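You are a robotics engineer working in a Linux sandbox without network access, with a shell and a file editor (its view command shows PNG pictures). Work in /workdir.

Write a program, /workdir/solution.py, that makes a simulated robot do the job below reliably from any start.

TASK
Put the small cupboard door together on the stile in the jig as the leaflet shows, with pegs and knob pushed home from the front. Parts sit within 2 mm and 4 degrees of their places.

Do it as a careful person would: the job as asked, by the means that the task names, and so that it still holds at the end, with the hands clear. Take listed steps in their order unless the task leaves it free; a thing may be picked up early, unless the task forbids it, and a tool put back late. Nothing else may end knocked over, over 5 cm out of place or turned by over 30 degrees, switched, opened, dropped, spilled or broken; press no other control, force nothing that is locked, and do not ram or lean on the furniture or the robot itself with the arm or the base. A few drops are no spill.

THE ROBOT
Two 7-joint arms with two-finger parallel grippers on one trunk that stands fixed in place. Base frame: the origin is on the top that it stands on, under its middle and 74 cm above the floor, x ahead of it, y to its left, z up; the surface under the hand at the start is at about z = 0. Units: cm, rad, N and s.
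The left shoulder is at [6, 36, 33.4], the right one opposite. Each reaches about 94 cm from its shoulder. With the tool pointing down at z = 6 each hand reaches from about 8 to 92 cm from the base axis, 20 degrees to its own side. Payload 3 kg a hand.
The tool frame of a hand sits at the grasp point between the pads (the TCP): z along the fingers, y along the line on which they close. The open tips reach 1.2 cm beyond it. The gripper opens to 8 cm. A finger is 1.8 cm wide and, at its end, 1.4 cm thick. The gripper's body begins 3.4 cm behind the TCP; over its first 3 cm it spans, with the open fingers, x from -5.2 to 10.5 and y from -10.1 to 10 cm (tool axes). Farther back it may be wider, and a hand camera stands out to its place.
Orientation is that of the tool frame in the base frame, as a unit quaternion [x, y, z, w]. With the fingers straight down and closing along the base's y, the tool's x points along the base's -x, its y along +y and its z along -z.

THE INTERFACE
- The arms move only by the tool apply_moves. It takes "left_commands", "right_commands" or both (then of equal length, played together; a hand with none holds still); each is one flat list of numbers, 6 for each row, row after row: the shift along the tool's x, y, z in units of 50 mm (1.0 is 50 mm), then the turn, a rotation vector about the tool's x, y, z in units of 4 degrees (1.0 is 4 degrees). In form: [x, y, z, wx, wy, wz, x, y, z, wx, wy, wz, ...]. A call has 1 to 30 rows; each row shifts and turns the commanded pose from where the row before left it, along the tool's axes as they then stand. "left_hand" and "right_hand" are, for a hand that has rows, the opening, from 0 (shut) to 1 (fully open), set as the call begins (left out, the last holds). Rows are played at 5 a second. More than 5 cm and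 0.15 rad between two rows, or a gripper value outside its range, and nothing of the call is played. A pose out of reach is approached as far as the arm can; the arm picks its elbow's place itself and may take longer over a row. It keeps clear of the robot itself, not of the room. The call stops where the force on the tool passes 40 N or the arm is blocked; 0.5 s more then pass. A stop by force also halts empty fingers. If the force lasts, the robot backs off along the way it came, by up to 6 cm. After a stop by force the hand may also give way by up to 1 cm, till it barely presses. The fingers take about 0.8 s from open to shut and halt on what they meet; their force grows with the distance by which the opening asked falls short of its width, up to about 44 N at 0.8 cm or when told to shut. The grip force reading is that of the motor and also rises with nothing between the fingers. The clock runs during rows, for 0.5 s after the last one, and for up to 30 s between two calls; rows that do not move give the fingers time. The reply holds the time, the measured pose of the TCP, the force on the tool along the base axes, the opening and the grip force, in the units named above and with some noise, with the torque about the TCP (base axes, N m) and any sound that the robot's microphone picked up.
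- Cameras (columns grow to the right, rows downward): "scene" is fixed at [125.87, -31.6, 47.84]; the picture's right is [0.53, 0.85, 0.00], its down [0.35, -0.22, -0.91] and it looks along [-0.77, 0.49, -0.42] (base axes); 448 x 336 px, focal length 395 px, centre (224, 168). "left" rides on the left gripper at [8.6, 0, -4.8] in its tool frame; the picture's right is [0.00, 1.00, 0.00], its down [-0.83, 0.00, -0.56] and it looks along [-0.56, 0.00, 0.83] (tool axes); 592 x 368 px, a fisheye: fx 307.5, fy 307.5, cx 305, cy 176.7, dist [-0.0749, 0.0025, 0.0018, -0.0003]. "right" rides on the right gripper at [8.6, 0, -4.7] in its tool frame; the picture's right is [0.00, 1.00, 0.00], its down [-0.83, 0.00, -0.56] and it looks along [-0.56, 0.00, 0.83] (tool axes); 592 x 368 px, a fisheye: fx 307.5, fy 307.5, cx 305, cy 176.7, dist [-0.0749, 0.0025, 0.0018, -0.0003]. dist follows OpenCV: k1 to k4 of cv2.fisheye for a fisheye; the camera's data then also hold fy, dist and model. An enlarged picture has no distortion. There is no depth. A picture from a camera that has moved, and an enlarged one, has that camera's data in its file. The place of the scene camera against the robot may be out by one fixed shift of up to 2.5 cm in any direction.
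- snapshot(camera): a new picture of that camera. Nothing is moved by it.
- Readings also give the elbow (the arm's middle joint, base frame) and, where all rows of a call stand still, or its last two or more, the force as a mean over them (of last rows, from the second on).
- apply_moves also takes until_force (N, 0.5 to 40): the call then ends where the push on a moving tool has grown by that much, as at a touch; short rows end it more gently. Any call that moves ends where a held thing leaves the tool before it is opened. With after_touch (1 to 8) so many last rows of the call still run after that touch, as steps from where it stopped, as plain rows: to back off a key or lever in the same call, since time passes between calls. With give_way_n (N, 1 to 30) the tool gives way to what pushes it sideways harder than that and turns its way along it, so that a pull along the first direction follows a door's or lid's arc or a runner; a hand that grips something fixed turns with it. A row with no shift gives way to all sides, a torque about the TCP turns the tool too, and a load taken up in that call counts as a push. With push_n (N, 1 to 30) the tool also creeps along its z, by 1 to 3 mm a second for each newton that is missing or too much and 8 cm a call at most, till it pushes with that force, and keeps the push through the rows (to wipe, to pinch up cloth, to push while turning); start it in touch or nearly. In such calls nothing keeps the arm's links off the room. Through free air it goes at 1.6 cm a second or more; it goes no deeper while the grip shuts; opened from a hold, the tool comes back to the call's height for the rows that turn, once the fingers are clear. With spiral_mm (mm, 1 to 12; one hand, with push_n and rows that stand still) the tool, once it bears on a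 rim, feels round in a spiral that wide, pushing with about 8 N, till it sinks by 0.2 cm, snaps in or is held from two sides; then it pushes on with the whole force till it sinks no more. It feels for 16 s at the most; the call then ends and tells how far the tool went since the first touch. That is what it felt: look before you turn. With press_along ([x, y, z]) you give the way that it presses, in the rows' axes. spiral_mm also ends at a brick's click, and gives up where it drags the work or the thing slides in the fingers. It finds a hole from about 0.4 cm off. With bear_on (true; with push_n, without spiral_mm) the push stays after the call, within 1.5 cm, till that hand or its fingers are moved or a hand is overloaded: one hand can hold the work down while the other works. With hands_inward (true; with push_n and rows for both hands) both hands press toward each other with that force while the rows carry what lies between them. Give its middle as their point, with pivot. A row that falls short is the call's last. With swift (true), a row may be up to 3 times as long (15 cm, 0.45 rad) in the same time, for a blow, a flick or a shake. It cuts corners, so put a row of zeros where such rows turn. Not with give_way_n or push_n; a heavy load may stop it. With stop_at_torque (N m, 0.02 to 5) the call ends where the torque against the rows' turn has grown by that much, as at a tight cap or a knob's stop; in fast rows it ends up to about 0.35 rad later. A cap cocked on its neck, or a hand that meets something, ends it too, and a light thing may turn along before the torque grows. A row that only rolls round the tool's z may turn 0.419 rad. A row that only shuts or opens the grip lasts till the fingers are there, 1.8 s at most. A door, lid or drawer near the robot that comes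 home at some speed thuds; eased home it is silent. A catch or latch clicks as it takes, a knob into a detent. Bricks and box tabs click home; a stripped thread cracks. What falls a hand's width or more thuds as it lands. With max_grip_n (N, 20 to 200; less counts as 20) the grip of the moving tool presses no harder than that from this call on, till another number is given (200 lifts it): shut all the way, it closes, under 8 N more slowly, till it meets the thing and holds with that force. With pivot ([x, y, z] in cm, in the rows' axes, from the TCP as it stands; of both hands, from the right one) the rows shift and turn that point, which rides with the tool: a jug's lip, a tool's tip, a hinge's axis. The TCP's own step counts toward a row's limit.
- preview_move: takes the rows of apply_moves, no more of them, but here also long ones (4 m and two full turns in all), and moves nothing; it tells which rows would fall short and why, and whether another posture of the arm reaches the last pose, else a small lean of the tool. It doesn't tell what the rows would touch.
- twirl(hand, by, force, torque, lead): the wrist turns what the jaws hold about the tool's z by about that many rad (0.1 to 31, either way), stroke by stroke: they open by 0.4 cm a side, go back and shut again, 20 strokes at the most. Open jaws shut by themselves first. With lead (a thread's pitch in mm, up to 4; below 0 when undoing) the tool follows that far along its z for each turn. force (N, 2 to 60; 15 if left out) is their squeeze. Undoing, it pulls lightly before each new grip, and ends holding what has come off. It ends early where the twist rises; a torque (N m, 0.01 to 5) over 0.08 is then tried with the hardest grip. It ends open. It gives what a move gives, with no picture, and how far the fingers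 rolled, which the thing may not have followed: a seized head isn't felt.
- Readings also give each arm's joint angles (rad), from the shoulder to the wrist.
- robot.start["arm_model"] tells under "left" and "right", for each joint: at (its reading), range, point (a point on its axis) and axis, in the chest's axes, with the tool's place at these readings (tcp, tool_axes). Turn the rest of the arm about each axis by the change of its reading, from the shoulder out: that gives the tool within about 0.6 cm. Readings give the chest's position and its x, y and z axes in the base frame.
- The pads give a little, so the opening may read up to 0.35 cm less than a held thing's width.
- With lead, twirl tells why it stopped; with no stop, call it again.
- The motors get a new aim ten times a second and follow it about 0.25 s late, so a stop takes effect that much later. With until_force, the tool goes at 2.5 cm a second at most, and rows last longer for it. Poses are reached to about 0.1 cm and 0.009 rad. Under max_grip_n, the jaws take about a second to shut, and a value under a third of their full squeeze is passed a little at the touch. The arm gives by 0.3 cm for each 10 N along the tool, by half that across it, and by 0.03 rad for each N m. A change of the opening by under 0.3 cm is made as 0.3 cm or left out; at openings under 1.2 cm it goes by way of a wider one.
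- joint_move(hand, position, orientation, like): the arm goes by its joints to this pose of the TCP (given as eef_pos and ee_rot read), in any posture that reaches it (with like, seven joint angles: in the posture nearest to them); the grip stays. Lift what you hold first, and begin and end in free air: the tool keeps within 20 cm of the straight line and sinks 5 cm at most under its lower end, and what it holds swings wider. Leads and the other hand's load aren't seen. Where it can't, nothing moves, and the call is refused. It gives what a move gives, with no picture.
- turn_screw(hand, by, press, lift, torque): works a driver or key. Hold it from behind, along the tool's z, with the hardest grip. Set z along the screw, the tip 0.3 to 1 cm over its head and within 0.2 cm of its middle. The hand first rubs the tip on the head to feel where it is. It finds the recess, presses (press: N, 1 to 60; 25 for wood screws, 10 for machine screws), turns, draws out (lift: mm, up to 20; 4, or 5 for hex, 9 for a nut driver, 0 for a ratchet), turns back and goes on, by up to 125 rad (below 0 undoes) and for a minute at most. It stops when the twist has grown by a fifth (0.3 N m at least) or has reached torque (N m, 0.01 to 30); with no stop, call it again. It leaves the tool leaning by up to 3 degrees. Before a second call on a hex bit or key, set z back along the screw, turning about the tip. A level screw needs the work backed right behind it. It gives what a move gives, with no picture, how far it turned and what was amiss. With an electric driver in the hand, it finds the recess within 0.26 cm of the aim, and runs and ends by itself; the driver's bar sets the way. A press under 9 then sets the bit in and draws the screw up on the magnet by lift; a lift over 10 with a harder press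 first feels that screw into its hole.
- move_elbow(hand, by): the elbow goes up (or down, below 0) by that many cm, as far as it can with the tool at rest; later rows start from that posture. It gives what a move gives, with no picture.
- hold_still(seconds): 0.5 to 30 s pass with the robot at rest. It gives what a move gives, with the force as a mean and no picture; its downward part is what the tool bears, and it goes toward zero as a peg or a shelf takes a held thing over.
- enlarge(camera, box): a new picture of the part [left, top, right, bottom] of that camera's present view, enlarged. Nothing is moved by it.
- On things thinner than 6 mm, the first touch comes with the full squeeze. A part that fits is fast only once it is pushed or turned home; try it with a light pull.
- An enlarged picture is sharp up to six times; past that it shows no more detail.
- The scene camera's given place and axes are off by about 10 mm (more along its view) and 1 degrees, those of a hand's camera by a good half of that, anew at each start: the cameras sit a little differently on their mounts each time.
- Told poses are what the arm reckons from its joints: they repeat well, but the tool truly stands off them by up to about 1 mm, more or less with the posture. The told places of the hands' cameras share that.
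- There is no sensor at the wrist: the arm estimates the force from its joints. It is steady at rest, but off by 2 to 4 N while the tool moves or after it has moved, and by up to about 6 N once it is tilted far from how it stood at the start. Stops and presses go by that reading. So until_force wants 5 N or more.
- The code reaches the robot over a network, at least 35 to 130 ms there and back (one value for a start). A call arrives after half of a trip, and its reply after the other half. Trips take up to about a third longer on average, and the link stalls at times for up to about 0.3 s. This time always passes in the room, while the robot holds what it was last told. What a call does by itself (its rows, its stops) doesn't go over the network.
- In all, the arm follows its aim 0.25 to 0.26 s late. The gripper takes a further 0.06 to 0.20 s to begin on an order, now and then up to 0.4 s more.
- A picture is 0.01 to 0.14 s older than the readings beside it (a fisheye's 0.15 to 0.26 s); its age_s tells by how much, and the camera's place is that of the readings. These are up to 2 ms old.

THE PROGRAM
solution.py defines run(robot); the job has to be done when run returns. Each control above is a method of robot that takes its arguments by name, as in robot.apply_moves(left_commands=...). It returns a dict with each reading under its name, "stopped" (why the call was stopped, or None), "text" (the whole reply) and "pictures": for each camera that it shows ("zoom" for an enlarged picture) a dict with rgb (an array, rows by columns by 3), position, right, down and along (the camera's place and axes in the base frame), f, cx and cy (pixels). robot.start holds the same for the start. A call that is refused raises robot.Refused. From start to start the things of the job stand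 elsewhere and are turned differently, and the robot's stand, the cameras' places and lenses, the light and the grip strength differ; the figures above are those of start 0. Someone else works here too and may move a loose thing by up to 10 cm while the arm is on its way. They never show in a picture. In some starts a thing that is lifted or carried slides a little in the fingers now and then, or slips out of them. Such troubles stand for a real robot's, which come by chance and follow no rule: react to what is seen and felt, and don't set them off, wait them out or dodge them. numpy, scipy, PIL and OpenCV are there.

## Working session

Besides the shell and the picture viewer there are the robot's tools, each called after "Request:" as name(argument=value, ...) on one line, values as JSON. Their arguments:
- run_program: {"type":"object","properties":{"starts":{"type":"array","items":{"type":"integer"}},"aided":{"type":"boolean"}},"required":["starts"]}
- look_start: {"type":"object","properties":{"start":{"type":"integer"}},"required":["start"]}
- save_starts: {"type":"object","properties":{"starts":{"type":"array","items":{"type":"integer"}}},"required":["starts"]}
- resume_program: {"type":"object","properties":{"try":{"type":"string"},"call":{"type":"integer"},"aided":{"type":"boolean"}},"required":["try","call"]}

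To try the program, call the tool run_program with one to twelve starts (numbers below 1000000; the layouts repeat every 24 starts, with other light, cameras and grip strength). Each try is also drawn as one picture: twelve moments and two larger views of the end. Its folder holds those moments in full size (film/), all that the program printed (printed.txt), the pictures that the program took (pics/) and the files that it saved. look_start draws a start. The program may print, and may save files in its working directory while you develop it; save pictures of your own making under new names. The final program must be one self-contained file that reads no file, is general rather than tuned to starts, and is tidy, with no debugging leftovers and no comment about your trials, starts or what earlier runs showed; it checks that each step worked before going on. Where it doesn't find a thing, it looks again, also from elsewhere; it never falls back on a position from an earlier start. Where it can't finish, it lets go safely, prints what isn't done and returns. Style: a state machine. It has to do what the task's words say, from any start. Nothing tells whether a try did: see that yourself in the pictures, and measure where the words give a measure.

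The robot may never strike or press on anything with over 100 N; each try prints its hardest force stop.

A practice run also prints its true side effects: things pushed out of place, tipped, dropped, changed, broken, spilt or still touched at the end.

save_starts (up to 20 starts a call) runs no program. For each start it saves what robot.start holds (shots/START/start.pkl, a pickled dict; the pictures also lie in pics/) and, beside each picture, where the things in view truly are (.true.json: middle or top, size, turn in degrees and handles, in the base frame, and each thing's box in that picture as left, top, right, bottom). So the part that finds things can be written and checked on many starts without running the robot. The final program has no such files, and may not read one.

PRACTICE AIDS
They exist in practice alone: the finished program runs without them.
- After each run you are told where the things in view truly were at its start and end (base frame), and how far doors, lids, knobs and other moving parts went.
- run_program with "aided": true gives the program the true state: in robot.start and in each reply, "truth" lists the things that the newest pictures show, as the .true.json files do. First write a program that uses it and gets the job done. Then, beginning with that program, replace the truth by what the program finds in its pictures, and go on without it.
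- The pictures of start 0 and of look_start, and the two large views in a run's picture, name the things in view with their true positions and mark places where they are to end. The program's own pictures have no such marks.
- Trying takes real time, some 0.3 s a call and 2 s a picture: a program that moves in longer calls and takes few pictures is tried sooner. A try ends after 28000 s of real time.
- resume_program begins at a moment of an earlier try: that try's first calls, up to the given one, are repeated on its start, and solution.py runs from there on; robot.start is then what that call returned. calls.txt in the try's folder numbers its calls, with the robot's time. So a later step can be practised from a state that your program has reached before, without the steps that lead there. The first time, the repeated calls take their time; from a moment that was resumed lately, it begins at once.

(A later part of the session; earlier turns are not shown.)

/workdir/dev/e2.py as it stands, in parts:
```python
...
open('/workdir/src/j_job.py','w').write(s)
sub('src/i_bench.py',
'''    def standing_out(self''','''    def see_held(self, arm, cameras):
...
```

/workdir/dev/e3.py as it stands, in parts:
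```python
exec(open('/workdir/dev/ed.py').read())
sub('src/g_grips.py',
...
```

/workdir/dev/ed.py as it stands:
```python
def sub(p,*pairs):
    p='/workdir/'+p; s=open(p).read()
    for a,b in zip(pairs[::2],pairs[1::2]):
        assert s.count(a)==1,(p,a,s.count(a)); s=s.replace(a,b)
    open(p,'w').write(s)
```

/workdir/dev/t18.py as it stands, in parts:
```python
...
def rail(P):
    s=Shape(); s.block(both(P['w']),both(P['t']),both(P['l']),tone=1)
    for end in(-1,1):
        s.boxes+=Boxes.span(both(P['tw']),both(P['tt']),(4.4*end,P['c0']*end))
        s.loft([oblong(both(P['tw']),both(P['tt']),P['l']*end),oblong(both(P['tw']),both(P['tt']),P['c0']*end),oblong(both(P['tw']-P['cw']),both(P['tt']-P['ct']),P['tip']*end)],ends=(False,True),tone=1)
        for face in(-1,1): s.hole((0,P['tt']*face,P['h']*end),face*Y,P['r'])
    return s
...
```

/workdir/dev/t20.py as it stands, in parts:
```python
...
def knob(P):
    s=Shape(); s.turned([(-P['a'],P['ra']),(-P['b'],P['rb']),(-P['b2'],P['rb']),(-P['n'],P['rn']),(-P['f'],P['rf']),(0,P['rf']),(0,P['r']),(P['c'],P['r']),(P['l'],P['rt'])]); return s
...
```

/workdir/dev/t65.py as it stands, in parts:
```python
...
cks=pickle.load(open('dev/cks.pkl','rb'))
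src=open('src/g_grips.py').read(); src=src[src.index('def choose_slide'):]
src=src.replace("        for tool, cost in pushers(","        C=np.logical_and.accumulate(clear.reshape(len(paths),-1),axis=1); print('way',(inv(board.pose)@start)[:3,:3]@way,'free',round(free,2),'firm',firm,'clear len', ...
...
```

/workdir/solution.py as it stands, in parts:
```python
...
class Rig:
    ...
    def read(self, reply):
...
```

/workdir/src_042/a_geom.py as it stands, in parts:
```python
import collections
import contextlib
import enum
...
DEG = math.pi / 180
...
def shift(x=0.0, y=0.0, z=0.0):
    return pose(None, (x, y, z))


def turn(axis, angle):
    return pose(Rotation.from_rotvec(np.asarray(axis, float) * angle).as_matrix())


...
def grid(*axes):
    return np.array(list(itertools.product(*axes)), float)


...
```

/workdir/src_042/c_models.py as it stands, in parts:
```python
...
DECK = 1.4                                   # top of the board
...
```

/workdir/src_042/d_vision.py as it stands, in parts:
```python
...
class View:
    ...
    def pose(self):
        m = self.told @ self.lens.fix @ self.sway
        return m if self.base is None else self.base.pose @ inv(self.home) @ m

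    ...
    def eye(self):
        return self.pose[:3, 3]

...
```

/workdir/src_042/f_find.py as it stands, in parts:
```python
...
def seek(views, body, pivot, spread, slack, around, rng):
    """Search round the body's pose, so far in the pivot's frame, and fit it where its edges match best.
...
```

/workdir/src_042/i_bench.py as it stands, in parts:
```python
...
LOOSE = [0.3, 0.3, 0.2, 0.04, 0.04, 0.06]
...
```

```bash
cd /workdir && cat src/d_vision.py src/f_find.py
```

```text
# ----------------------------------------------------------------------------
# Pictures and the fitting of shapes to their edges
# ----------------------------------------------------------------------------
class Lens:
    """How a camera truly sits against its told pose, and the board's warmth in it."""

    def __init__(self):
        self.fix, self.blue = np.eye(4), -0.24


class View:
    """One picture as that of a pinhole camera."""

    def __init__(self, picture, lens, robot_boxes=None, hands=()):
        rgb = np.asarray(picture["rgb"])
        self.f, self.centre = float(picture["f"]), np.array([picture["cx"], picture["cy"]]) - 0.5
        self.valid = np.ones(rgb.shape[:2], bool)
        if picture.get("model") == "fisheye":
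            old = np.array([[self.f, 0, self.centre[0]], [0, picture["fy"], self.centre[1]], [0, 0, 1]])
            self.f, self.centre = 0.8 * self.f, np.array([400.0, 260.0])
            new = np.array([[self.f, 0, self.centre[0]], [0, self.f, self.centre[1]], [0, 0, 1]])
            maps = cv2.fisheye.initUndistortRectifyMap(old, np.array(picture["dist"], float), np.eye(3),
                                                       new, (800, 520), cv2.CV_32FC1)
            self.valid = cv2.remap(np.ones(rgb.shape[:2], np.float32), *maps, cv2.INTER_LINEAR) > 0.99
            rgb = cv2.remap(rgb, *maps, cv2.INTER_LINEAR)
        self.rgb, self.lens = rgb, lens
        self.robot_boxes = Boxes() if robot_boxes is None else robot_boxes
        axes = np.column_stack([picture["right"], picture["down"], picture["along"]])
        self.told = pose(Rotation.from_matrix(axes).as_matrix(), picture["position"])
        self.sway, self.base, self.home = np.eye(4), None, None
        self.stale = None     # a held body that has slid since
        self.hands = {hand: hand.place for hand in hands}
        soft = cv2.GaussianBlur(rgb.astype(np.float32), (0, 0), 0.7)
        logs = np.log(soft + 12)
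        self.warmth = logs[..., 0] - logs[..., 2]
        self.redness = logs[..., 0] - logs[..., 1]
        self.light = soft.mean(axis=2)
        self.layers = np.dstack([np.sqrt(self.light + 8) / 7, self.warmth, self.redness])

    @property
    def pose(self):
        m = self.told @ self.lens.fix @ self.sway
        return m if self.base is None else self.base.pose @ inv(self.home) @ m

    def ride(self, base, home):
        """From now on keep to the body as it was seen at its home pose."""
        self.base, self.home = base, home
        return self

    @property
    def eye(self):
        return self.pose[:3, 3]

    def project(self, points):
        """Pixels of the points, and which of them are in the picture."""
        p = carry(inv(self.pose), points)
        pixels = self.centre + self.f * p[..., :2] / np.maximum(p[..., 2:], 0.5)
        rows, columns = self.valid.shape
        inside = ((p[..., 2] > 0.5) & (pixels[..., 0] > 1) & (pixels[..., 1] > 1)
                  & (pixels[..., 0] < columns - 2) & (pixels[..., 1] < rows - 2))
        return pixels, inside & self.pick(self.valid, pixels)

    @staticmethod
    def pick(image, pixels):
        column = np.clip(pixels[..., 0] + 0.5, 0, image.shape[1] - 1).astype(int)
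        row = np.clip(pixels[..., 1] + 0.5, 0, image.shape[0] - 1).astype(int)
        return image[row, column]

    def covered(self, boxes):
        """The pixels that the boxes cover."""
        mask = np.zeros(self.valid.shape, np.uint8)
        for m, half in zip(inv(self.pose) @ boxes.poses, boxes.halves):
            p = carry(m, CORNERS * half)
            ahead, behind = p[p[:, 2] > 1], p[p[:, 2] <= 1]
            if len(ahead):
                cuts = [a + (b - a) * (a[2] - 1) / (a[2] - b[2]) for a in ahead for b in behind]
                p = np.vstack([ahead] + cuts)
                pixels = np.clip(self.centre + self.f * p[:, :2] / p[:, 2:], -3e4, 3e4)
                cv2.fillConvexPoly(mask, cv2.convexHull(pixels.round().astype(np.int32)), 1)
        return mask > 0

    def blue(self, board, around):
        """The warmth of the board's blue in this picture."""
        points = carry(board.pose, grid(np.arange(-33, 34, 1.5), np.arange(-15, 16, 1.5), [DECK + 0.05]))
        pixels, seen = self.project(points)
        seen[seen] = ~(boxes_of(around) + self.robot_boxes).hide(self.eye, points[seen])
        if seen.sum() > 30:
            self.lens.blue = float(np.percentile(self.pick(self.warmth, pixels[seen]), 45))
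        return self.lens.blue

    def outline(self, body, screens, count=400, by_colour=False):
        """Points on the body's visible edges (in its frame) and the edges' normals in the picture.

        by_colour takes only the outline against the ground, with the normals toward the warmer side.
        """
        edges = body.shape.edges
        sight = unit(carry(inv(body.pose), self.eye) - edges[:, :2].mean(axis=1))
        one, two = (sight * edges[:, 2]).sum(axis=1), (sight * edges[:, 3]).sum(axis=1)
        thin = np.minimum(np.abs(one), np.abs(two)) < 0.06
        rim = one * two < 0
        keep = np.where(body.shape.smooth, rim, (np.maximum(one, two) > 0.06) & (rim | ~thin))
        if by_colour:
            keep &= edges[:, 4].any(axis=1) & (rim | (one == two))
        edges = edges[keep]
        ends = carry(inv(self.pose) @ body.pose, edges[:, :2])
        lengths = norm(edges[:, 1] - edges[:, 0], axis=1)
        seen = norm(np.cross(ends[:, 1] - ends[:, 0], unit(ends.mean(axis=1))), axis=1)
        marks = np.concatenate([[0], np.cumsum(seen)])
        if marks[-1] < 1e-6:
            return np.zeros((0, 3)), np.zeros((0, 2))
        step = max(marks[-1] / (4 * count), 3 * norm(ends, axis=2).min() / self.f)
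        places = np.arange(step / 2, marks[-1], step)
        which = np.searchsorted(marks, places) - 1
        share = (places - marks[which]) / seen[which]
        way = edges[which, 1] - edges[which, 0]
        points = edges[which, 0] + share[:, None] * way
        world = carry(body.pose, points)
        pixels, good = self.project(world)
        ahead, _ = self.project(carry(body.pose, points + 0.02 * way / lengths[which, None]))
        good[good] = ~(screens.grown(-0.03) + self.robot_boxes).hide(self.eye, world[good])
        chosen = np.nonzero(good)[0]
        if len(chosen) > count:
            chosen = chosen[np.linspace(0, len(chosen) - 1, count).astype(int)]
        normals = unit(ahead - pixels)[:, ::-1] * [1, -1]
        if by_colour:
            aside, _ = self.project(carry(body.pose, points + 0.02 * edges[which, 4]))
            normals *= np.sign(((aside - pixels) * normals).sum(axis=1))[:, None]
        return points[chosen], normals[chosen]

    def edges_near(self, pixels, normals, reach, by_colour=False):
        """Offsets and strengths of the clearest edges that cross each normal."""
        stride = max(1.0, reach / 14)
        offsets = np.arange(-math.ceil(reach / stride) - 2, math.ceil(reach / stride) + 3) * stride
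        layers = self.layers if stride < 1.5 else cv2.GaussianBlur(self.layers, (0, 0), 0.5 * stride)
        tangents = normals[:, ::-1] * [-1, 1]
        strips = []
        for aside in (-2 * stride, 0, 2 * stride):
            grid = (pixels + aside * tangents)[:, None] + offsets[:, None] * normals[:, None]
            strip = cv2.remap(layers, grid.astype(np.float32), None, cv2.INTER_LINEAR,
                              borderMode=cv2.BORDER_REPLICATE)
            strips.append(strip[:, 2:] - strip[:, :-2])
        if by_colour:
            slope = 0.6 * np.min([strip[..., 1] for strip in strips], axis=0)
        else:
            slope = norm(sum(strips), axis=2) / 3 - 0.5 * norm(strips[0] - strips[2], axis=2)
        before, here, after = slope[:, :-2], slope[:, 1:-1], slope[:, 2:]
        peaks = np.where((here >= before) & (here > after), here, 0)
        best = np.argsort(-peaks, axis=1)[:, :4]
        before, here, after, strength = (np.take_along_axis(a, best, 1) for a in (before, here, after, peaks))
        fine = 0.5 * (after - before) / np.maximum(2 * here - before - after, 1e-6)
        return offsets[2:-2][best] + stride * np.clip(fine, -0.5, 0.5), strength


FAINT = 0.035


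def relived(views):
    """Each view in turn, with the hands put back to where they were when it was taken."""
    for view in views:
        now = {hand: hand.place for hand in view.hands}
        for hand in now:
            hand.place = view.hands[hand]
        try:
            yield view
        finally:
            for hand in now:
                hand.place = now[hand]


def fit(views, slack, around=(), rough=(), reach=(0.3, 0.15, 0.08), count=300):
    """Move bodies, lenses and views till the bodies' edges meet those in the views.

    slack maps each of them to how far it may go: six numbers in its own frame, a pair of a frame
    and such numbers, or None for a body that only goes along with its base. rough and reach list
    how far, in cm, each round looks: first for steps in colour, then for any edge.
    Returns for each body the share of its visible edge points that lie on an edge, and their number.
    """
    bodies = [thing for thing in slack if isinstance(thing, Body)]
    things = [thing for thing in slack if slack[thing] is not None]
    fields = [{Lens: "fix", View: "sway"}.get(type(thing), "place") for thing in things]
    column = {thing: 6 * k for k, thing in enumerate(things)}
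    state, origin, pivot, widths = np.zeros(6 * len(things)), {}, {}, []
    for thing, field in zip(things, fields):
        given = slack[thing]
        pivot[thing] = inv(thing.pose) @ given[0] if len(given) == 2 else np.eye(4)
        origin[thing] = thing.place if field == "place" else np.eye(4)
        widths.append(np.maximum(given[1] if len(given) == 2 else given, 1e-5))
        if field != "place":
            state[column[thing]:column[thing] + 6] = untwist(getattr(thing, field))
    stiffness = 1 / np.concatenate(widths + [np.zeros(0)]) ** 2

    def sightings(view, span, by_colour):
        """For each body, points on its edges, their normals, and the edges in the view that may be theirs."""
        screens = boxes_of(bodies + [b for b in around if b not in slack])
        for body in (b for b in bodies if b is not view.stale):
            points, normals = view.outline(body, screens, count, by_colour)
            if len(points) >= 4:
                world = carry(body.pose, points)
                pixels, _ = view.project(world)
                width = max(3.0, span * view.f / np.median(norm(world - view.eye, axis=1)))
                offsets, strength = view.edges_near(pixels, normals, width, by_colour)
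                yield body, points, normals, (pixels * normals).sum(axis=1)[:, None] + offsets, strength, width

    tally = {}
    for span, by_colour in [(r, True) for r in rough] + [(r, False) for r in reach]:
        groups = {view: list(sightings(view, span, by_colour)) for view in relived(views)}
        for share in (0.7, 0.5, 0.3, 0.2) if things else (0.2,):
            square, pull = np.diag(stiffness), -stiffness * state
            tally = {body: np.zeros(2) for body in bodies}
            for view, (body, points, normals, aims, strength, width) in ((v, g) for v in relived(views) for g in groups[v]):
                p = carry(inv(view.pose) @ body.pose, points)
                pixels = view.centre + view.f * p[:, :2] / p[:, 2:]
                misses = aims - (pixels * normals).sum(axis=1)[:, None]
                scale = max(0.9, share * width)
                belief = np.clip(strength / 0.12, 0, 1) * (strength > FAINT) / (1 + (misses / scale) ** 2) ** 2
                miss = np.take_along_axis(misses, belief.argmax(axis=1)[:, None], 1)[:, 0]
                weight = belief.max(axis=1) / max(1.0, 0.5 * scale) ** 2 * min(1.0, 120 / len(points))
                near = max(1.3, 0.03 * view.f / np.median(p[:, 2]))
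                tally[body] += ((np.abs(misses) < near) & (strength > FAINT)).any(axis=1).sum(), len(points)
                grad = np.column_stack([normals, -(normals * p[:, :2]).sum(axis=1) / p[:, 2]]) * view.f / p[:, 2:]
                blocks = [(column[c], -np.hstack([grad, np.cross(p, grad)])) for c in (view.lens, view) if c in column]
                for mover, sign in [(b, 1) for b in body.lineage()] + [(view.base, -1)]:
                    if mover in column:
                        into = inv(mover.pose @ pivot[mover]) @ view.pose
                        turned = grad @ into[:3, :3].T
                        blocks.append((column[mover], sign * np.hstack([turned, np.cross(carry(into, p), turned)])))
                for i, a in blocks:
                    pull[i:i + 6] += a.T @ (weight * miss)
                    for j, b in blocks:
                        square[i:i + 6, j:j + 6] += a.T @ (weight[:, None] * b)
            state += np.linalg.solve(square, pull)
            for thing, field in zip(things, fields):
                step = twist(state[column[thing]:column[thing] + 6])
                setattr(thing, field, origin[thing] @ pivot[thing] @ step @ inv(pivot[thing]))
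    return {body: (float(hits / max(total, 1)), int(total)) for body, (hits, total) in tally.items()}


def overall(shares):
    """The share of all edge points of a fit that lie on an edge."""
    return sum(share * count for share, count in shares) / max(1, sum(count for _, count in shares))


# ----------------------------------------------------------------------------
# Finding things
# ----------------------------------------------------------------------------
def on_table(places):
    """Poses from rows of x, y and turn."""
    places = np.atleast_2d(places)
    m = np.tile(np.eye(4), (len(places), 1, 1))
    m[:, 0, 0] = m[:, 1, 1] = np.cos(places[:, 2])
    m[:, 1, 0], m[:, 0, 1] = np.sin(places[:, 2]), -np.sin(places[:, 2])
    m[:, :2, 3] = places[:, :2]
    return m


def likeness(views, images, poses, points, pattern):
    """How well the images, read at the points of each pose, follow the pattern (-1 to 1)."""
    score = np.zeros(len(poses))
    for first in range(0, len(poses), 2000):
        part = poses[first:first + 2000]
        world = points @ part[:, :3, :3].transpose(0, 2, 1) + part[:, None, :3, 3]
        total, weight = 0, 0.35 * len(points)
        for view, image in zip(views, images):
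            pixels, seen = view.project(world)
            values = view.pick(image, pixels)
            count = np.maximum(seen.sum(axis=1), 1)
            a = (values - ((values * seen).sum(axis=1) / count)[:, None]) * seen
            b = (pattern - ((pattern * seen).sum(axis=1) / count)[:, None]) * seen
            total += count * (a * b).sum(axis=1) / np.sqrt(
                ((a * a).sum(axis=1) + 0.002 * count) * ((b * b).sum(axis=1) + 0.05 * count))
            weight += count
        score[first:first + 2000] = total / weight
    return score


def climb(score, places, spread, rng, rounds=7, width=20):
    """The best place near the most promising ones, and its score."""
    values = score(places)
    for k in range(rounds):
        best = np.argsort(-values)[:max(3, width - 4 * k)]
        trials = np.repeat(places[best], 30, axis=0)
        trials += rng.normal(size=trials.shape) * spread * 0.7 ** k
        places, values = np.vstack([places[best], trials]), np.concatenate([values[best], score(trials)])
    return places[values.argmax()], values.max()


def edge_maps(view, reach):
    """For four directions, how near each pixel is to an edge across that direction (0 to 1)."""
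    right, down = (cv2.Sobel(view.layers, cv2.CV_32F, k, 1 - k, scale=0.25) for k in (1, 0))
    maps = []
    for angle in np.arange(4) * math.pi / 4:
        across = norm(math.cos(angle) * right + math.sin(angle) * down, axis=2)
        aslant = norm(math.cos(angle) * down - math.sin(angle) * right, axis=2)
        edge = (across > FAINT + 0.015) & (across > 1.3 * aslant)
        maps.append(np.exp(-cv2.distanceTransform((~edge).astype(np.uint8), cv2.DIST_L2, 3) / reach))
    return np.array(maps)


def seek(views, body, pivot, spread, slack, around, rng):
    """Search round the body's pose, so far in the pivot's frame, and fit it where its edges match best.

    A stile's long edges also match where it has moved far along them, so it is tried all along its length.
    Returns the share of its edge points that lie on an edge.
    """
    start, screens, probes = body.pose, boxes_of(set(around) | {body}), []
    for view in views:
        points, normals = view.outline(body, screens, 80)
        if len(points) > 10:
            directions = np.round(np.arctan2(normals[:, 1], normals[:, 0]) / (math.pi / 4)).astype(int) % 4
            probes.append((view, points, directions, edge_maps(view, 0.15 * view.f / norm(body.middle - view.eye))))

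    def score(steps):
        poses, total = pivot @ twist(steps) @ inv(pivot) @ start, np.zeros(len(steps))
        for view, points, directions, maps in probes:
            pixels, seen = view.project(points @ poses[:, :3, :3].transpose(0, 2, 1) + poses[:, None, :3, 3])
            column, row = (np.where(seen[..., None], pixels, 0) + 0.5).astype(int).transpose(2, 0, 1)
            total += np.where(seen, maps[directions, row, column], 0.35).mean(axis=1)
        return total

    def attempt(m, least=0.0):
        body.pose = m
        share, count = fit(views, {body: (pivot, slack)}, around, reach=(0.3, 0.15, 0.08), count=150)[body]
        return share * min(1, count / 40) * (share > least), body.pose

    trials = [attempt(start)]
    for wide in (0.4, 1, 1):
        if trials[-1][0] <= 0.82:
            step, _ = climb(score, wide * rng.uniform(-1, 1, (2500, 6)) * spread, 0.1 * np.array(spread), rng, 5)
            trials.append(attempt(pivot @ twist(step) @ inv(pivot) @ start))
    share, best = max(trials, key=lambda trial: trial[0])
    if body.kind == "stile" and 0.45 < share < 0.92:
        trials += [attempt(best @ shift(x), max(0.8, share + 0.05)) for x in np.arange(-11, 11, 0.5)]
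    share, body.pose = max(trials, key=lambda trial: trial[0])
    log("seek", body.kind, [round(t[0], 2) for t in trials if t[0]], untwist(inv(pivot) @ body.pose @ inv(start) @ pivot))  # DBG
    return share


def find_board(views, rng, near=None):
    """The board's pose from its colours: blue within its rim, wood in the jig, cherry in the racks."""
    blue = np.vstack([grid(np.arange(-33, 34, 6), (-15, -5, 0, 10, 15), [DECK]),
                      grid((-33, 33), np.arange(-12, 13, 4), [DECK])])
    table = np.vstack([grid(np.arange(-33, 34, 4), (-19.5, 19.5), [DECK]),
                       grid((-37.5, 37.5), np.arange(-16, 17, 3), [DECK])])
    wood = np.vstack([grid(np.arange(-11, 12, 2), [5], [7.2]), grid(np.arange(-11, 12, 3), [-11], [3.4])])
    cherry = grid((23, 25, 27), (4, 11.5), (6, 9))
    points = np.vstack([blue, table, wood, cherry])
    pattern = np.repeat([-1.0, 0.2, 1.0, 2.0], [len(blue), len(table), len(wood), len(cherry)])
    images = [cv2.GaussianBlur(np.clip(v.warmth, -0.45, 0.3), (0, 0), v.f / 200) for v in views]
    if near is None:
        places = grid(np.arange(20, 85, 3.5), np.arange(-45, 46, 3.5), np.arange(0, 360, 7.5) * DEG)
    else:
        places = grid(np.arange(-12, 13, 2), np.arange(-12, 13, 2), np.arange(-12, 13, 3) * DEG)
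        places += near[0, 3], near[1, 3], math.atan2(near[1, 0], near[0, 0])
    place, score = climb(lambda p: likeness(views, images, on_table(p), points, pattern),
                         places, np.array([1.5, 1.5, 0.05]), rng)
    return on_table(place)[0], score


def find_leaflet(views, board, rng):
    """The leaflet behind the board: a white sheet against all that is round it."""
    rings = [np.vstack([grid(np.arange(-20, 21, 2), (-out, 29.7 + out), [0]),
                        grid((-21 - out, 21 + out), np.arange(1, 29, 2), [0])]) for out in (-1.2, -0.4, 0.4, 1.2)]
    points = carry(LEAFLET_SLOPE, np.vstack(rings))
    pattern = np.repeat([1.0, -1.0], len(points) // 2)
    images = [cv2.GaussianBlur(np.log(v.light + 12) + np.minimum(v.warmth, 0.08), (0, 0), v.f / 200) for v in views]
    places = grid(np.arange(-24, 25, 2), np.arange(14, 42, 1.5), np.arange(-30, 31, 4) * DEG)
    place, score = climb(lambda p: likeness(views, images, board.pose @ on_table(p), points, pattern),
                         places, np.array([1.0, 1.0, 0.03]), rng)
    return board.pose @ on_table(place)[0], score


class Hull:
    """Where in space all pictures show wood that belongs to no known body.

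    The floor is as warm as wood, so only wood seen against the board, the table round it or,
    for less, the leaflet counts as proof.
    """

    def __init__(self, views, board, known):
        self.views, self.board, self.maps = views, board, []
        self.solids = boxes_of(known) + Boxes.span(both(99), both(99), (-9, 0)).at(board.pose)
        raised = boxes_of([b for b in known if b.kind != "leaflet"])
        raised = raised.only(raised.halves[:, 0] < 30).grown(0.05)
        ground = Boxes.span((-56, 48), (-21, 36), (-0.1, 0)).at(board.pose)
        for view in views:
            shown = view.valid & ~view.covered(raised + view.robot_boxes)
            paper = view.covered(boxes_of([b for b in known if b.kind == "leaflet"]))
            pale = view.blue(board, known) + 0.26
            if (paper & shown).sum() > 2000:
                pale = np.where(paper, np.clip(np.percentile(view.warmth[paper & shown], 35), pale, pale + 0.08), pale)
            wood = np.clip((view.warmth - pale) / 0.1, 0, 1)
            doubt = np.log(0.2 + 0.8 * cv2.dilate(wood, np.ones((2, 2))))
            proof = np.where(paper, 0.3, view.covered(ground))
            self.maps.append((np.dstack([doubt, proof, np.ones_like(proof)]) * shown[..., None]).astype(np.float32))

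    def at(self, points, enough=2):
        """How sure the pictures are of wood at each point (0 to 1), if so many proofs are enough."""
        total = 0
        for view, image in zip(self.views, self.maps):
            pixels, seen = view.project(points)
            total = total + seen[..., None] * view.pick(image, pixels)
        return np.exp(total[..., 0]) * np.minimum(total[..., 1] / enough, 1) * np.clip((total[..., 2] - 1) / 2, 0, 1)

    def filling(self, poses, inner, outer=None):
        """How well a shape with these inner and outer points fills the hull at each pose."""
        spots = inner @ poses[:, :3, :3].transpose(0, 2, 1) + poses[:, None, :3, 3]
        if outer is None:
            return self.at(spots).mean(axis=1)
        flat = spots.reshape(-1, 3)
        near = self.solids.only(self.solids.distances(flat[::97]).min(axis=1) < 2)
        free = (near.distances(flat).min(axis=0, initial=1) > -0.05).reshape(spots.shape[:2])
        return (self.at(spots) * free).mean(axis=1) - 0.6 * self.filling(poses, outer)

    def lumps(self, near, within, step):
        """The connected parts of the hull within so far from a point, as lists of points, the surest first."""
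        middle = carry(inv(self.board.pose), near)
        cells = [np.arange(max(m - within, low), min(m + within, high), step)
                 for m, low, high in zip(middle, (-52, -22), (46, 36))]
        points = carry(self.board.pose, np.stack(np.meshgrid(*cells, np.arange(0.5, 16, step)), axis=-1))
        inside = np.array([self.at(layer) > 0.4 for layer in points])
        inside[inside] = self.solids.distances(points[inside]).min(axis=0) > 0.25
        labels, count = ndimage.label(inside, np.ones((3, 3, 3)))
        return sorted((points[labels == k + 1] for k in range(count)),
                      key=lambda lump: -np.sort(self.at(lump, len(self.views)))[-50:].sum())

    def guesses(self, shape, lump, step, rng):
        """The likeliest poses of the shape in a lump whose points lie so far apart."""
        inner, outer = shape.probes(0.2 * step, 60), shape.probes(-0.3 - 0.3 * step, 40)
        seeds = rng.permutation(lump)[:200]
        poses = np.tile(TURNS, (len(seeds), 1, 1))
        poses[:, :3, 3] = np.repeat(seeds, len(TURNS), axis=0)
        poses = poses[np.argsort(-self.filling(poses, 0.8 * inner[:3]))[:5000]]
        poses = poses[np.argsort(-self.filling(poses, inner[:20]))[:800]]
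        scores, found = self.filling(poses, inner, outer), []
        for _ in range(4):
            start = poses[scores.argmax()]
            scores[(norm(poses[:, :3, 3] - start[:3, 3], axis=1) < 0.3 * norm(inner[0]))
                   & (np.abs(np.einsum("nab,ab->nb", poses[:, :3, :3], start[:3, :3])).min(axis=1) > 0.8)] = -1
            best, score = climb(lambda p: self.filling(start @ twist(p), inner, outer), np.zeros((1, 6)),
                                np.repeat([0.4 * step, 0.1], 3), rng, 6, 4)
            if score > 0.35:
                found.append(start @ twist(best))
        return found


TURNS = np.array([turn(Z, a) @ m for a in np.arange(0, 360, 12) * DEG for m in (np.eye(4), turn(X, 90 * DEG), turn(Y, 90 * DEG))]
                 + [pose(m) for m in Rotation.random(200, 1).as_matrix()])


def levelled(m):
    """The pose tipped so that its most upright axis is plumb."""
    axis = m[:3, np.abs(m[2, :3]).argmax()]
    tip = Rotation.align_vectors([np.sign(axis[2]) * Z], [axis])[0].as_matrix()
    return pose(tip @ m[:3, :3], m[:3, 3])


def find_part(kind, shape, views, board, known, rng, near, within):
    """The pose of a shape, lying anyhow so far from a point, that the known bodies do not account for; or None.

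    A heap fills more of the hull than one part does, so the last round also seeks round each guess.
    """
    extent = np.ptp(shape.edges[:, 0], axis=0)
    step, hull = min(1.0, 0.1 * extent.max()), Hull(views, board, known)
    lumps = [lump for lump in hull.lumps(near, within, step) if len(lump) * step ** 3 > 0.12 * extent.prod()]
    best, found, slack = 0.62, None, [0.6, 0.6, 0.6, 0.15, 0.15, 0.15]
    rolls = [turn(np.eye(3)[extent.argmax()], k * 90 * DEG) for k in range(4 if kind == "stile" else 2)]
    for lump, heap in [(lump, False) for lump in lumps[:1] + lumps[:4]] + [(lump, True) for lump in lumps[:2]]:
        if heap and best > 0.72:
            break
        for m in hull.guesses(shape, lump, step, rng):
            for start in (m, *levelled(m) @ rolls):
                body = Body(kind, shape, start)
                if heap and start is not m:
                    seek(views, body, shift(*body.middle), [1.8 * step] * 3 + [0.03, 0.03, 0.15], slack, known, rng)
                share, count = fit(views, {body: slack}, known, reach=(0.7, 0.35, 0.15), count=60)[body]
                share *= min(1, count / 120)
                if share > best and shape.boxes.gaps(body.pose[None], hull.solids)[0] > -0.4:
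                    best, found = share, body.pose
            if best > 0.8:
                log("find", kind, round(best, 2))  # DBG
                return found
    log("find weak", kind, round(best, 2))  # DBG
    return found
```

```bash
cd /workdir && python3 - <<'E'
exec(open('dev/ed.py').read())
sub('src/a_geom.py','import collections\n','''"""Put the small cupboard door together on the stile in the jig.

The leaflet's order is: middle rail, end rails with their grooves inward, panels, knob stile, pegs, knob.
Shapes of the board and the parts are fitted to the edges in the pictures. Each part is taken, measured in
the hand against its place, pushed in by feel and then looked at to see that it is home. The steps are the
states of the class Job, at the end of this file.
"""
import collections
''')
E
dev/build.sh final && python3 - <<'E'
import ast,builtins,re,collections
src=open('/workdir/solution.py').read(); t=ast.parse(src)
import symtable
def walk(tb):
    yield tb
    for c in tb.get_children(): yield from walk(c)
top=symtable.symtable(src,'s','exec'); G={s.get_name() for s in top.get_symbols() if s.is_assigned() or s.is_imported() or s.is_namespace()}
used=set()
for tb in walk(top):
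    for s in tb.get_symbols():
        if s.is_referenced() and (s.is_global() or tb is top):
            used.add(s.get_name())
            if s.get_name() not in G and not hasattr(builtins,s.get_name()): print('undefined',tb.get_name(),s.get_name())
        if tb.get_type()=='function' and s.is_local() and not s.is_referenced() and s.get_name() not in('_','self','.0'):
            if not any(s.get_name() in c.get_identifiers() for c in walk(tb) if c is not tb): print('unused local',tb.get_name(),s.get_name())
print('unused globals',G-used)
attrs=collections.Counter(n.attr for n in ast.walk(t) if isinstance(n,ast.Attribute) and isinstance(n.ctx,ast.Load))
for c in t.body:
    if isinstance(c,ast.ClassDef):
        for f in c.body:
            if isinstance(f,ast.FunctionDef) and not attrs[f.name] and not f.name.startswith('__') and c.name!='Job': print('unused method',c.name,f.name)
print('stored never loaded',{n.attr for n in ast.walk(t) if isinstance(n,ast.Attribute) and isinstance(n.ctx,ast.Store)}-set(attrs))
print(max(len(l) for l in src.split('\n')),[ (i+1,len(l)) for i,l in enumerate(src.split('\n')) if len(l)>125])
print(re.findall(r'.*(?:truth|open\(|pickle|DBG|start \d|trial run|debug).*',src))
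E
tail -22 solution.py; grep -n "print(" solution.py; grep -n "#" solution.py | grep -v "# --" | cut -c1-170
```

```text
2805 solution.py
unused local gaps others
unused local turned angles
unused local covered behind
unused local fit sightings
unused local __init__ upper
unused local __init__ flange
unused local __init__ bend
unused local __init__ side
unused local __init__ back
unused local __init__ fore
unused local __init__ chest
unused local all_but body
unused local wriggle way
unused local park shoulder
unused local seek best
unused local lumps within
unused local pin_grips middle
unused local skewed at
unused local skewed rows
unused local straddling tip
unused local open_spots board
unused local open_spots head
unused local choose_slide hand
unused local borne poses
unused local loose kinds
unused local others body
unused local survey cameras
unused local visit target
unused local visit some
unused local post_helper screens
unused local post_helper marks
unused local review shares
unused local plan_for place
unused local resting_places taken
unused local resting_places turns
unused local pinch_home over
unused local poke_home head
unused globals {'run'}
stored never loaded {'rgb'}
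129 [(1298, 129), (1639, 127), (2093, 128), (2119, 126)]
[]
        for arm in rig.arms:
            if arm.load:
                with contextlib.suppress(Trouble, rig.robot.Refused):
                    self.plan = self.plan_to_lay(part)
                    if self.plan:
                        self.lay_down()
            if arm.load:
                rig.glide(arm, moved(arm.pose, -arm.middle[2] * Z), 0.5, until_force=6)
                self.let_go(arm, self.bench.board)
        return State.FINISH

    def finish(self):
        for arm in self.rig.arms:
                self.rig.park(arm)
        undone = [slot.name for slot in self.bench.slots if not slot.done]
        print(f"Not done: {', '.join(undone)} ({self.trouble})" if undone else "The door is together.")
        return State.END


def run(robot):
    Job(robot).run()
2800:        print(f"Not done: {', '.join(undone)} ({self.trouble})" if undone else "The door is together.")
22:# Geometry helpers (cm, rad; poses are 4 x 4 matrices)
167:# Shapes: boxes (for hiding and for clearance) and edges (for fitting)
380:# The things of the job. Board frame: x along the stiles, y from the door's
381:# front to its back, z up from the table.
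383:DECK = 1.4                                   # top of the board
384:HINGE_AT = shift(0, 5, 6)                    # the hinge stile in the board frame
385:JOINTS = (-10.0, 0.0, 10.0)                  # mortises along a stile
392:SHANK = 1.9                                  # length of a peg's or the knob's shank
393:GROOVE = 0.32                                # half the width of a groove
394:HOLE = 0.3                                   # from a stile's middle to its holes
488:# The hand in its tool frame: body, flange, wrist knob, counter box, camera and its stalk.
507:# Pictures and the fitting of shapes to their edges
536:        self.stale = None     # a held body that has slid since
749:# The arms: clearance, paths, moves and pictures
771:        self.aim = None                       # the pose last commanded, from which rows go on
772:        self.load, self.hold = None, None     # the part in the hand, and how it was taken
1097:# Finding things
1337:# Ways to hold each kind of part, and the choice among them
1339:TIP = 1.2      # how far the fingertips reach beyond the tool's origin
1448:        self.slot, self.rest = None, place     # its slot in the door, and where on the board it was last at rest
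1449:        self.grooves = np.zeros(2)            # evidence of a groove on a rail's -x and +x side
1450:        self.moves = 0                        # how often it has been laid elsewhere
1451:        self.failures = []                    # the arms and tool poses with which it could not be taken
1469:BACK = 7.0     # how far behind a grip the hand starts and ends
1470:LIFT = 6.0     # how far a part is lifted
1645:STATIONS = np.arange(1, 23) * 1.5     # lengths along the path of a pushed part
1646:STAND_OFF = 0.6                       # how far behind the part the fingers come down
1727:# The door: its places in the leaflet's order, and the sorting of the rails
1738:# For each kind of part: its way in, how far it goes in, how far its leading end is ahead of its origin,
1739:# the half size of a picture of that end, and a step aside from which its own hand's camera sees its place.
1760:        self.pinched = self.is_pin and bool(hosts)     # nothing backs the door up there
1762:                       else [(20, -0.8), (30, -1.2)])     # after entering: a force, and how much is to be left
1764:        self.done, self.shaken = False, False     # seen home; and jarred since then by work on another part
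1852:# The bench: what the pictures have shown of the things on the table
1854:# Pairs of an eye and what it looks at, in the board frame.
1860:# How far a fit may move each kind of thing: three shifts and three turns.
1910:        self.watched, self.clearness = None, 0     # the scene camera's own error, and how well it shows the board
2242:# The job
2246:HOME = 0.10          # a part that stands out by less than this is home
2247:TOLERANCE = 0.19     # and by less than this, once more pushing brings nothing
2248:HOLDING = 8          # the least squeeze (N) of fingers that hold something
2249:RELAYED = ("stile", "panel")     # the kinds that are large enough to go from hand to hand
2250:PATIENCE = 45        # the effort that one part may take: 1 for each fresh choice, 2 for each setback
```

```bash
cd /workdir && sed -n '1298p;1639p;2093p;2119p' solution.py; ls dev | head -100; ls dev/*leaf* 2>/dev/null; ls runs | head -20
```

```text
TURNS = np.array([turn(Z, a) @ m for a in np.arange(0, 360, 12) * DEG for m in (np.eye(4), turn(X, 90 * DEG), turn(Y, 90 * DEG))]
    spots = [board.pose @ shift(x, -9, DECK + 1.6) @ turn(Z, heading * DEG) @ turn(X, pitch * DEG) @ turn(Y, roll * DEG) @ head
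        marks = np.vstack([slot.mouth + slot.corners @ self.hinge.pose[:3, :3].T - back * slot.way for back in (0.3, 0.9, 1.6)])
        there = seek([view], rail, shift(*rail.middle), [1.2, 1.2, 0.2, 0.03, 0.03, 0.15], LOOSE, self.bodies, self.rng) > 0.6
L.sh
build.sh
cache.pkl
cks.pkl
drops.txt
e1.py
e2.py
e3.py
ed.py
inject.py
jm.pkl
k.py
lib.py
m.png
m2.png
mini.py
mont.py
moves.pkl
o0.txt
o1.txt
o2.txt
old_job.py
outs.py
p1.py
p2.py
p3.py
p4.py
pfit.py
pics.py
rec.py
replay.py
resume.pkl
s0.png
show.py
sides.pkl
solution_019.py
stop.py
sv.py
t1.py
t10.py
t11.py
t12.py
t13.py
t14.py
t15.py
t16.py
t17.py
t18.py
t19.py
t2.py
t20.py
t21.py
t22.py
t23.py
t24.py
t25.py
t26.py
t27.py
t28.py
t29.py
t3.py
t30.py
t31.py
t32.py
t33.py
t34.py
t35.py
t36.py
t37.py
t38.py
t39.py
t4.py
t40.py
t41.py
t42.py
t43.py
t44.py
t45.py
t46.py
t47.py
t5.py
t50.py
t51.py
t52.py
t53.py
t54.py
t55.py
t56.py
t57.py
t58.py
t59.py
t6.py
t60.py
t61.py
t62.py
t63.py
t64.py
t65.py
t66.py
t67.py
002_start1
004_start2
005_start2
006_start26
007_start2
008_start2
009_start0
009_start17
010_start27
010_start28
010_start29
010_start30
010_start31
010_start35
010_start36
010_start37
010_start40
010_start42
010_start44
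010_start45
```

```bash
cd /workdir && python3 - <<'E'
exec(open('dev/ed.py').read())
sub('src/f_find.py','''TURNS = np.array([turn(Z, a) @ m for a in np.arange(0, 360, 12) * DEG for m in (np.eye(4), turn(X, 90 * DEG), turn(Y, 90 * DEG))]
''','''TURNS = np.array([turn(Z, a) @ m for a in np.arange(0, 360, 12) * DEG
                  for m in (np.eye(4), turn(X, 90 * DEG), turn(Y, 90 * DEG))]
''')
sub('src/g_grips.py','''    spots = [board.pose @ shift(x, -9, DECK + 1.6) @ turn(Z, heading * DEG) @ turn(X, pitch * DEG) @ turn(Y, roll * DEG) @ head
             for x, heading, pitch, roll in grid((-5, 5), range(0, 360, 90), (0, 30), range(0, 360, 45))]
''','''    spots = [board.pose @ shift(x, -9, DECK + 1.6) @ turn(Z, heading) @ turn(X, pitch) @ turn(Y, roll) @ head
             for x in (-5, 5) for heading, pitch, roll in grid(range(0, 360, 90), (0, 30), range(0, 360, 45)) * DEG]
''')
sub('src/i_bench.py','''        marks = np.vstack([slot.mouth + slot.corners @ self.hinge.pose[:3, :3].T - back * slot.way for back in (0.3, 0.9, 1.6)])
''','''        mouths = slot.mouth + slot.corners @ self.hinge.pose[:3, :3].T
        marks = np.vstack([mouths - back * slot.way for back in (0.3, 0.9, 1.6)])
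''',
'''        there = seek([view], rail, shift(*rail.middle), [1.2, 1.2, 0.2, 0.03, 0.03, 0.15], LOOSE, self.bodies, self.rng) > 0.6
''','''        spread = [1.2, 1.2, 0.2, 0.03, 0.03, 0.15]
        there = seek([view], rail, shift(*rail.middle), spread, LOOSE, self.bodies, self.rng) > 0.6
''')
sub('src/d_vision.py','''        self.rgb, self.lens = rgb, lens
''','''        self.rgb = rgb  # DBG
        self.lens = lens
''')
E
dev/build.sh final; ls runs/002_start1/pics runs/004_start2/pics | head -60; ls dev/*.png *.png 2>/dev/null
```

```text
2808 solution.py
runs/002_start1/pics:
000_left.json
000_left.png
000_right.json
000_right.png
000_scene.json
000_scene.png

runs/004_start2/pics:
000_left.json
000_left.png
000_right.json
000_right.png
000_scene.json
000_scene.png
001_zoom.json
001_zoom.png
dev/m.png
dev/m2.png
dev/s0.png
```

```bash
cd /workdir && ls -d runs/00*; for d in runs/00[2-9]*; do echo $d $(ls $d/pics/*.png | wc -l); done; find . -iname "*leaf*" | head
```

```text
runs/002_start1
runs/004_start2
runs/005_start2
runs/006_start26
runs/007_start2
runs/008_start2
runs/009_start0
runs/009_start17
runs/002_start1 3
runs/004_start2 4
runs/005_start2 15
runs/006_start26 10
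runs/007_start2 22
runs/008_start2 15
runs/009_start0 13
runs/009_start17 13
```

```bash
cd /workdir && python3 - <<'E'
import cv2,glob,numpy as np
fs=sorted(glob.glob('runs/005_start2/pics/*.png'))[3:]+sorted(glob.glob('runs/006_start26/pics/*.png'))[3:]
ims=[]
for f in fs:
    im=cv2.resize(cv2.imread(f),(240,170)); cv2.putText(im,f.split('/')[1][:3]+' '+f.split('/')[-1][:8],(3,14),0,.45,(0,255,0),1); ims.append(im)
while len(ims)%5: ims.append(ims[0]*0)
cv2.imwrite('dev/m.png',np.vstack([np.hstack(ims[i:i+5]) for i in range(0,len(ims),5)]))
E
```

```text
(no output)
```

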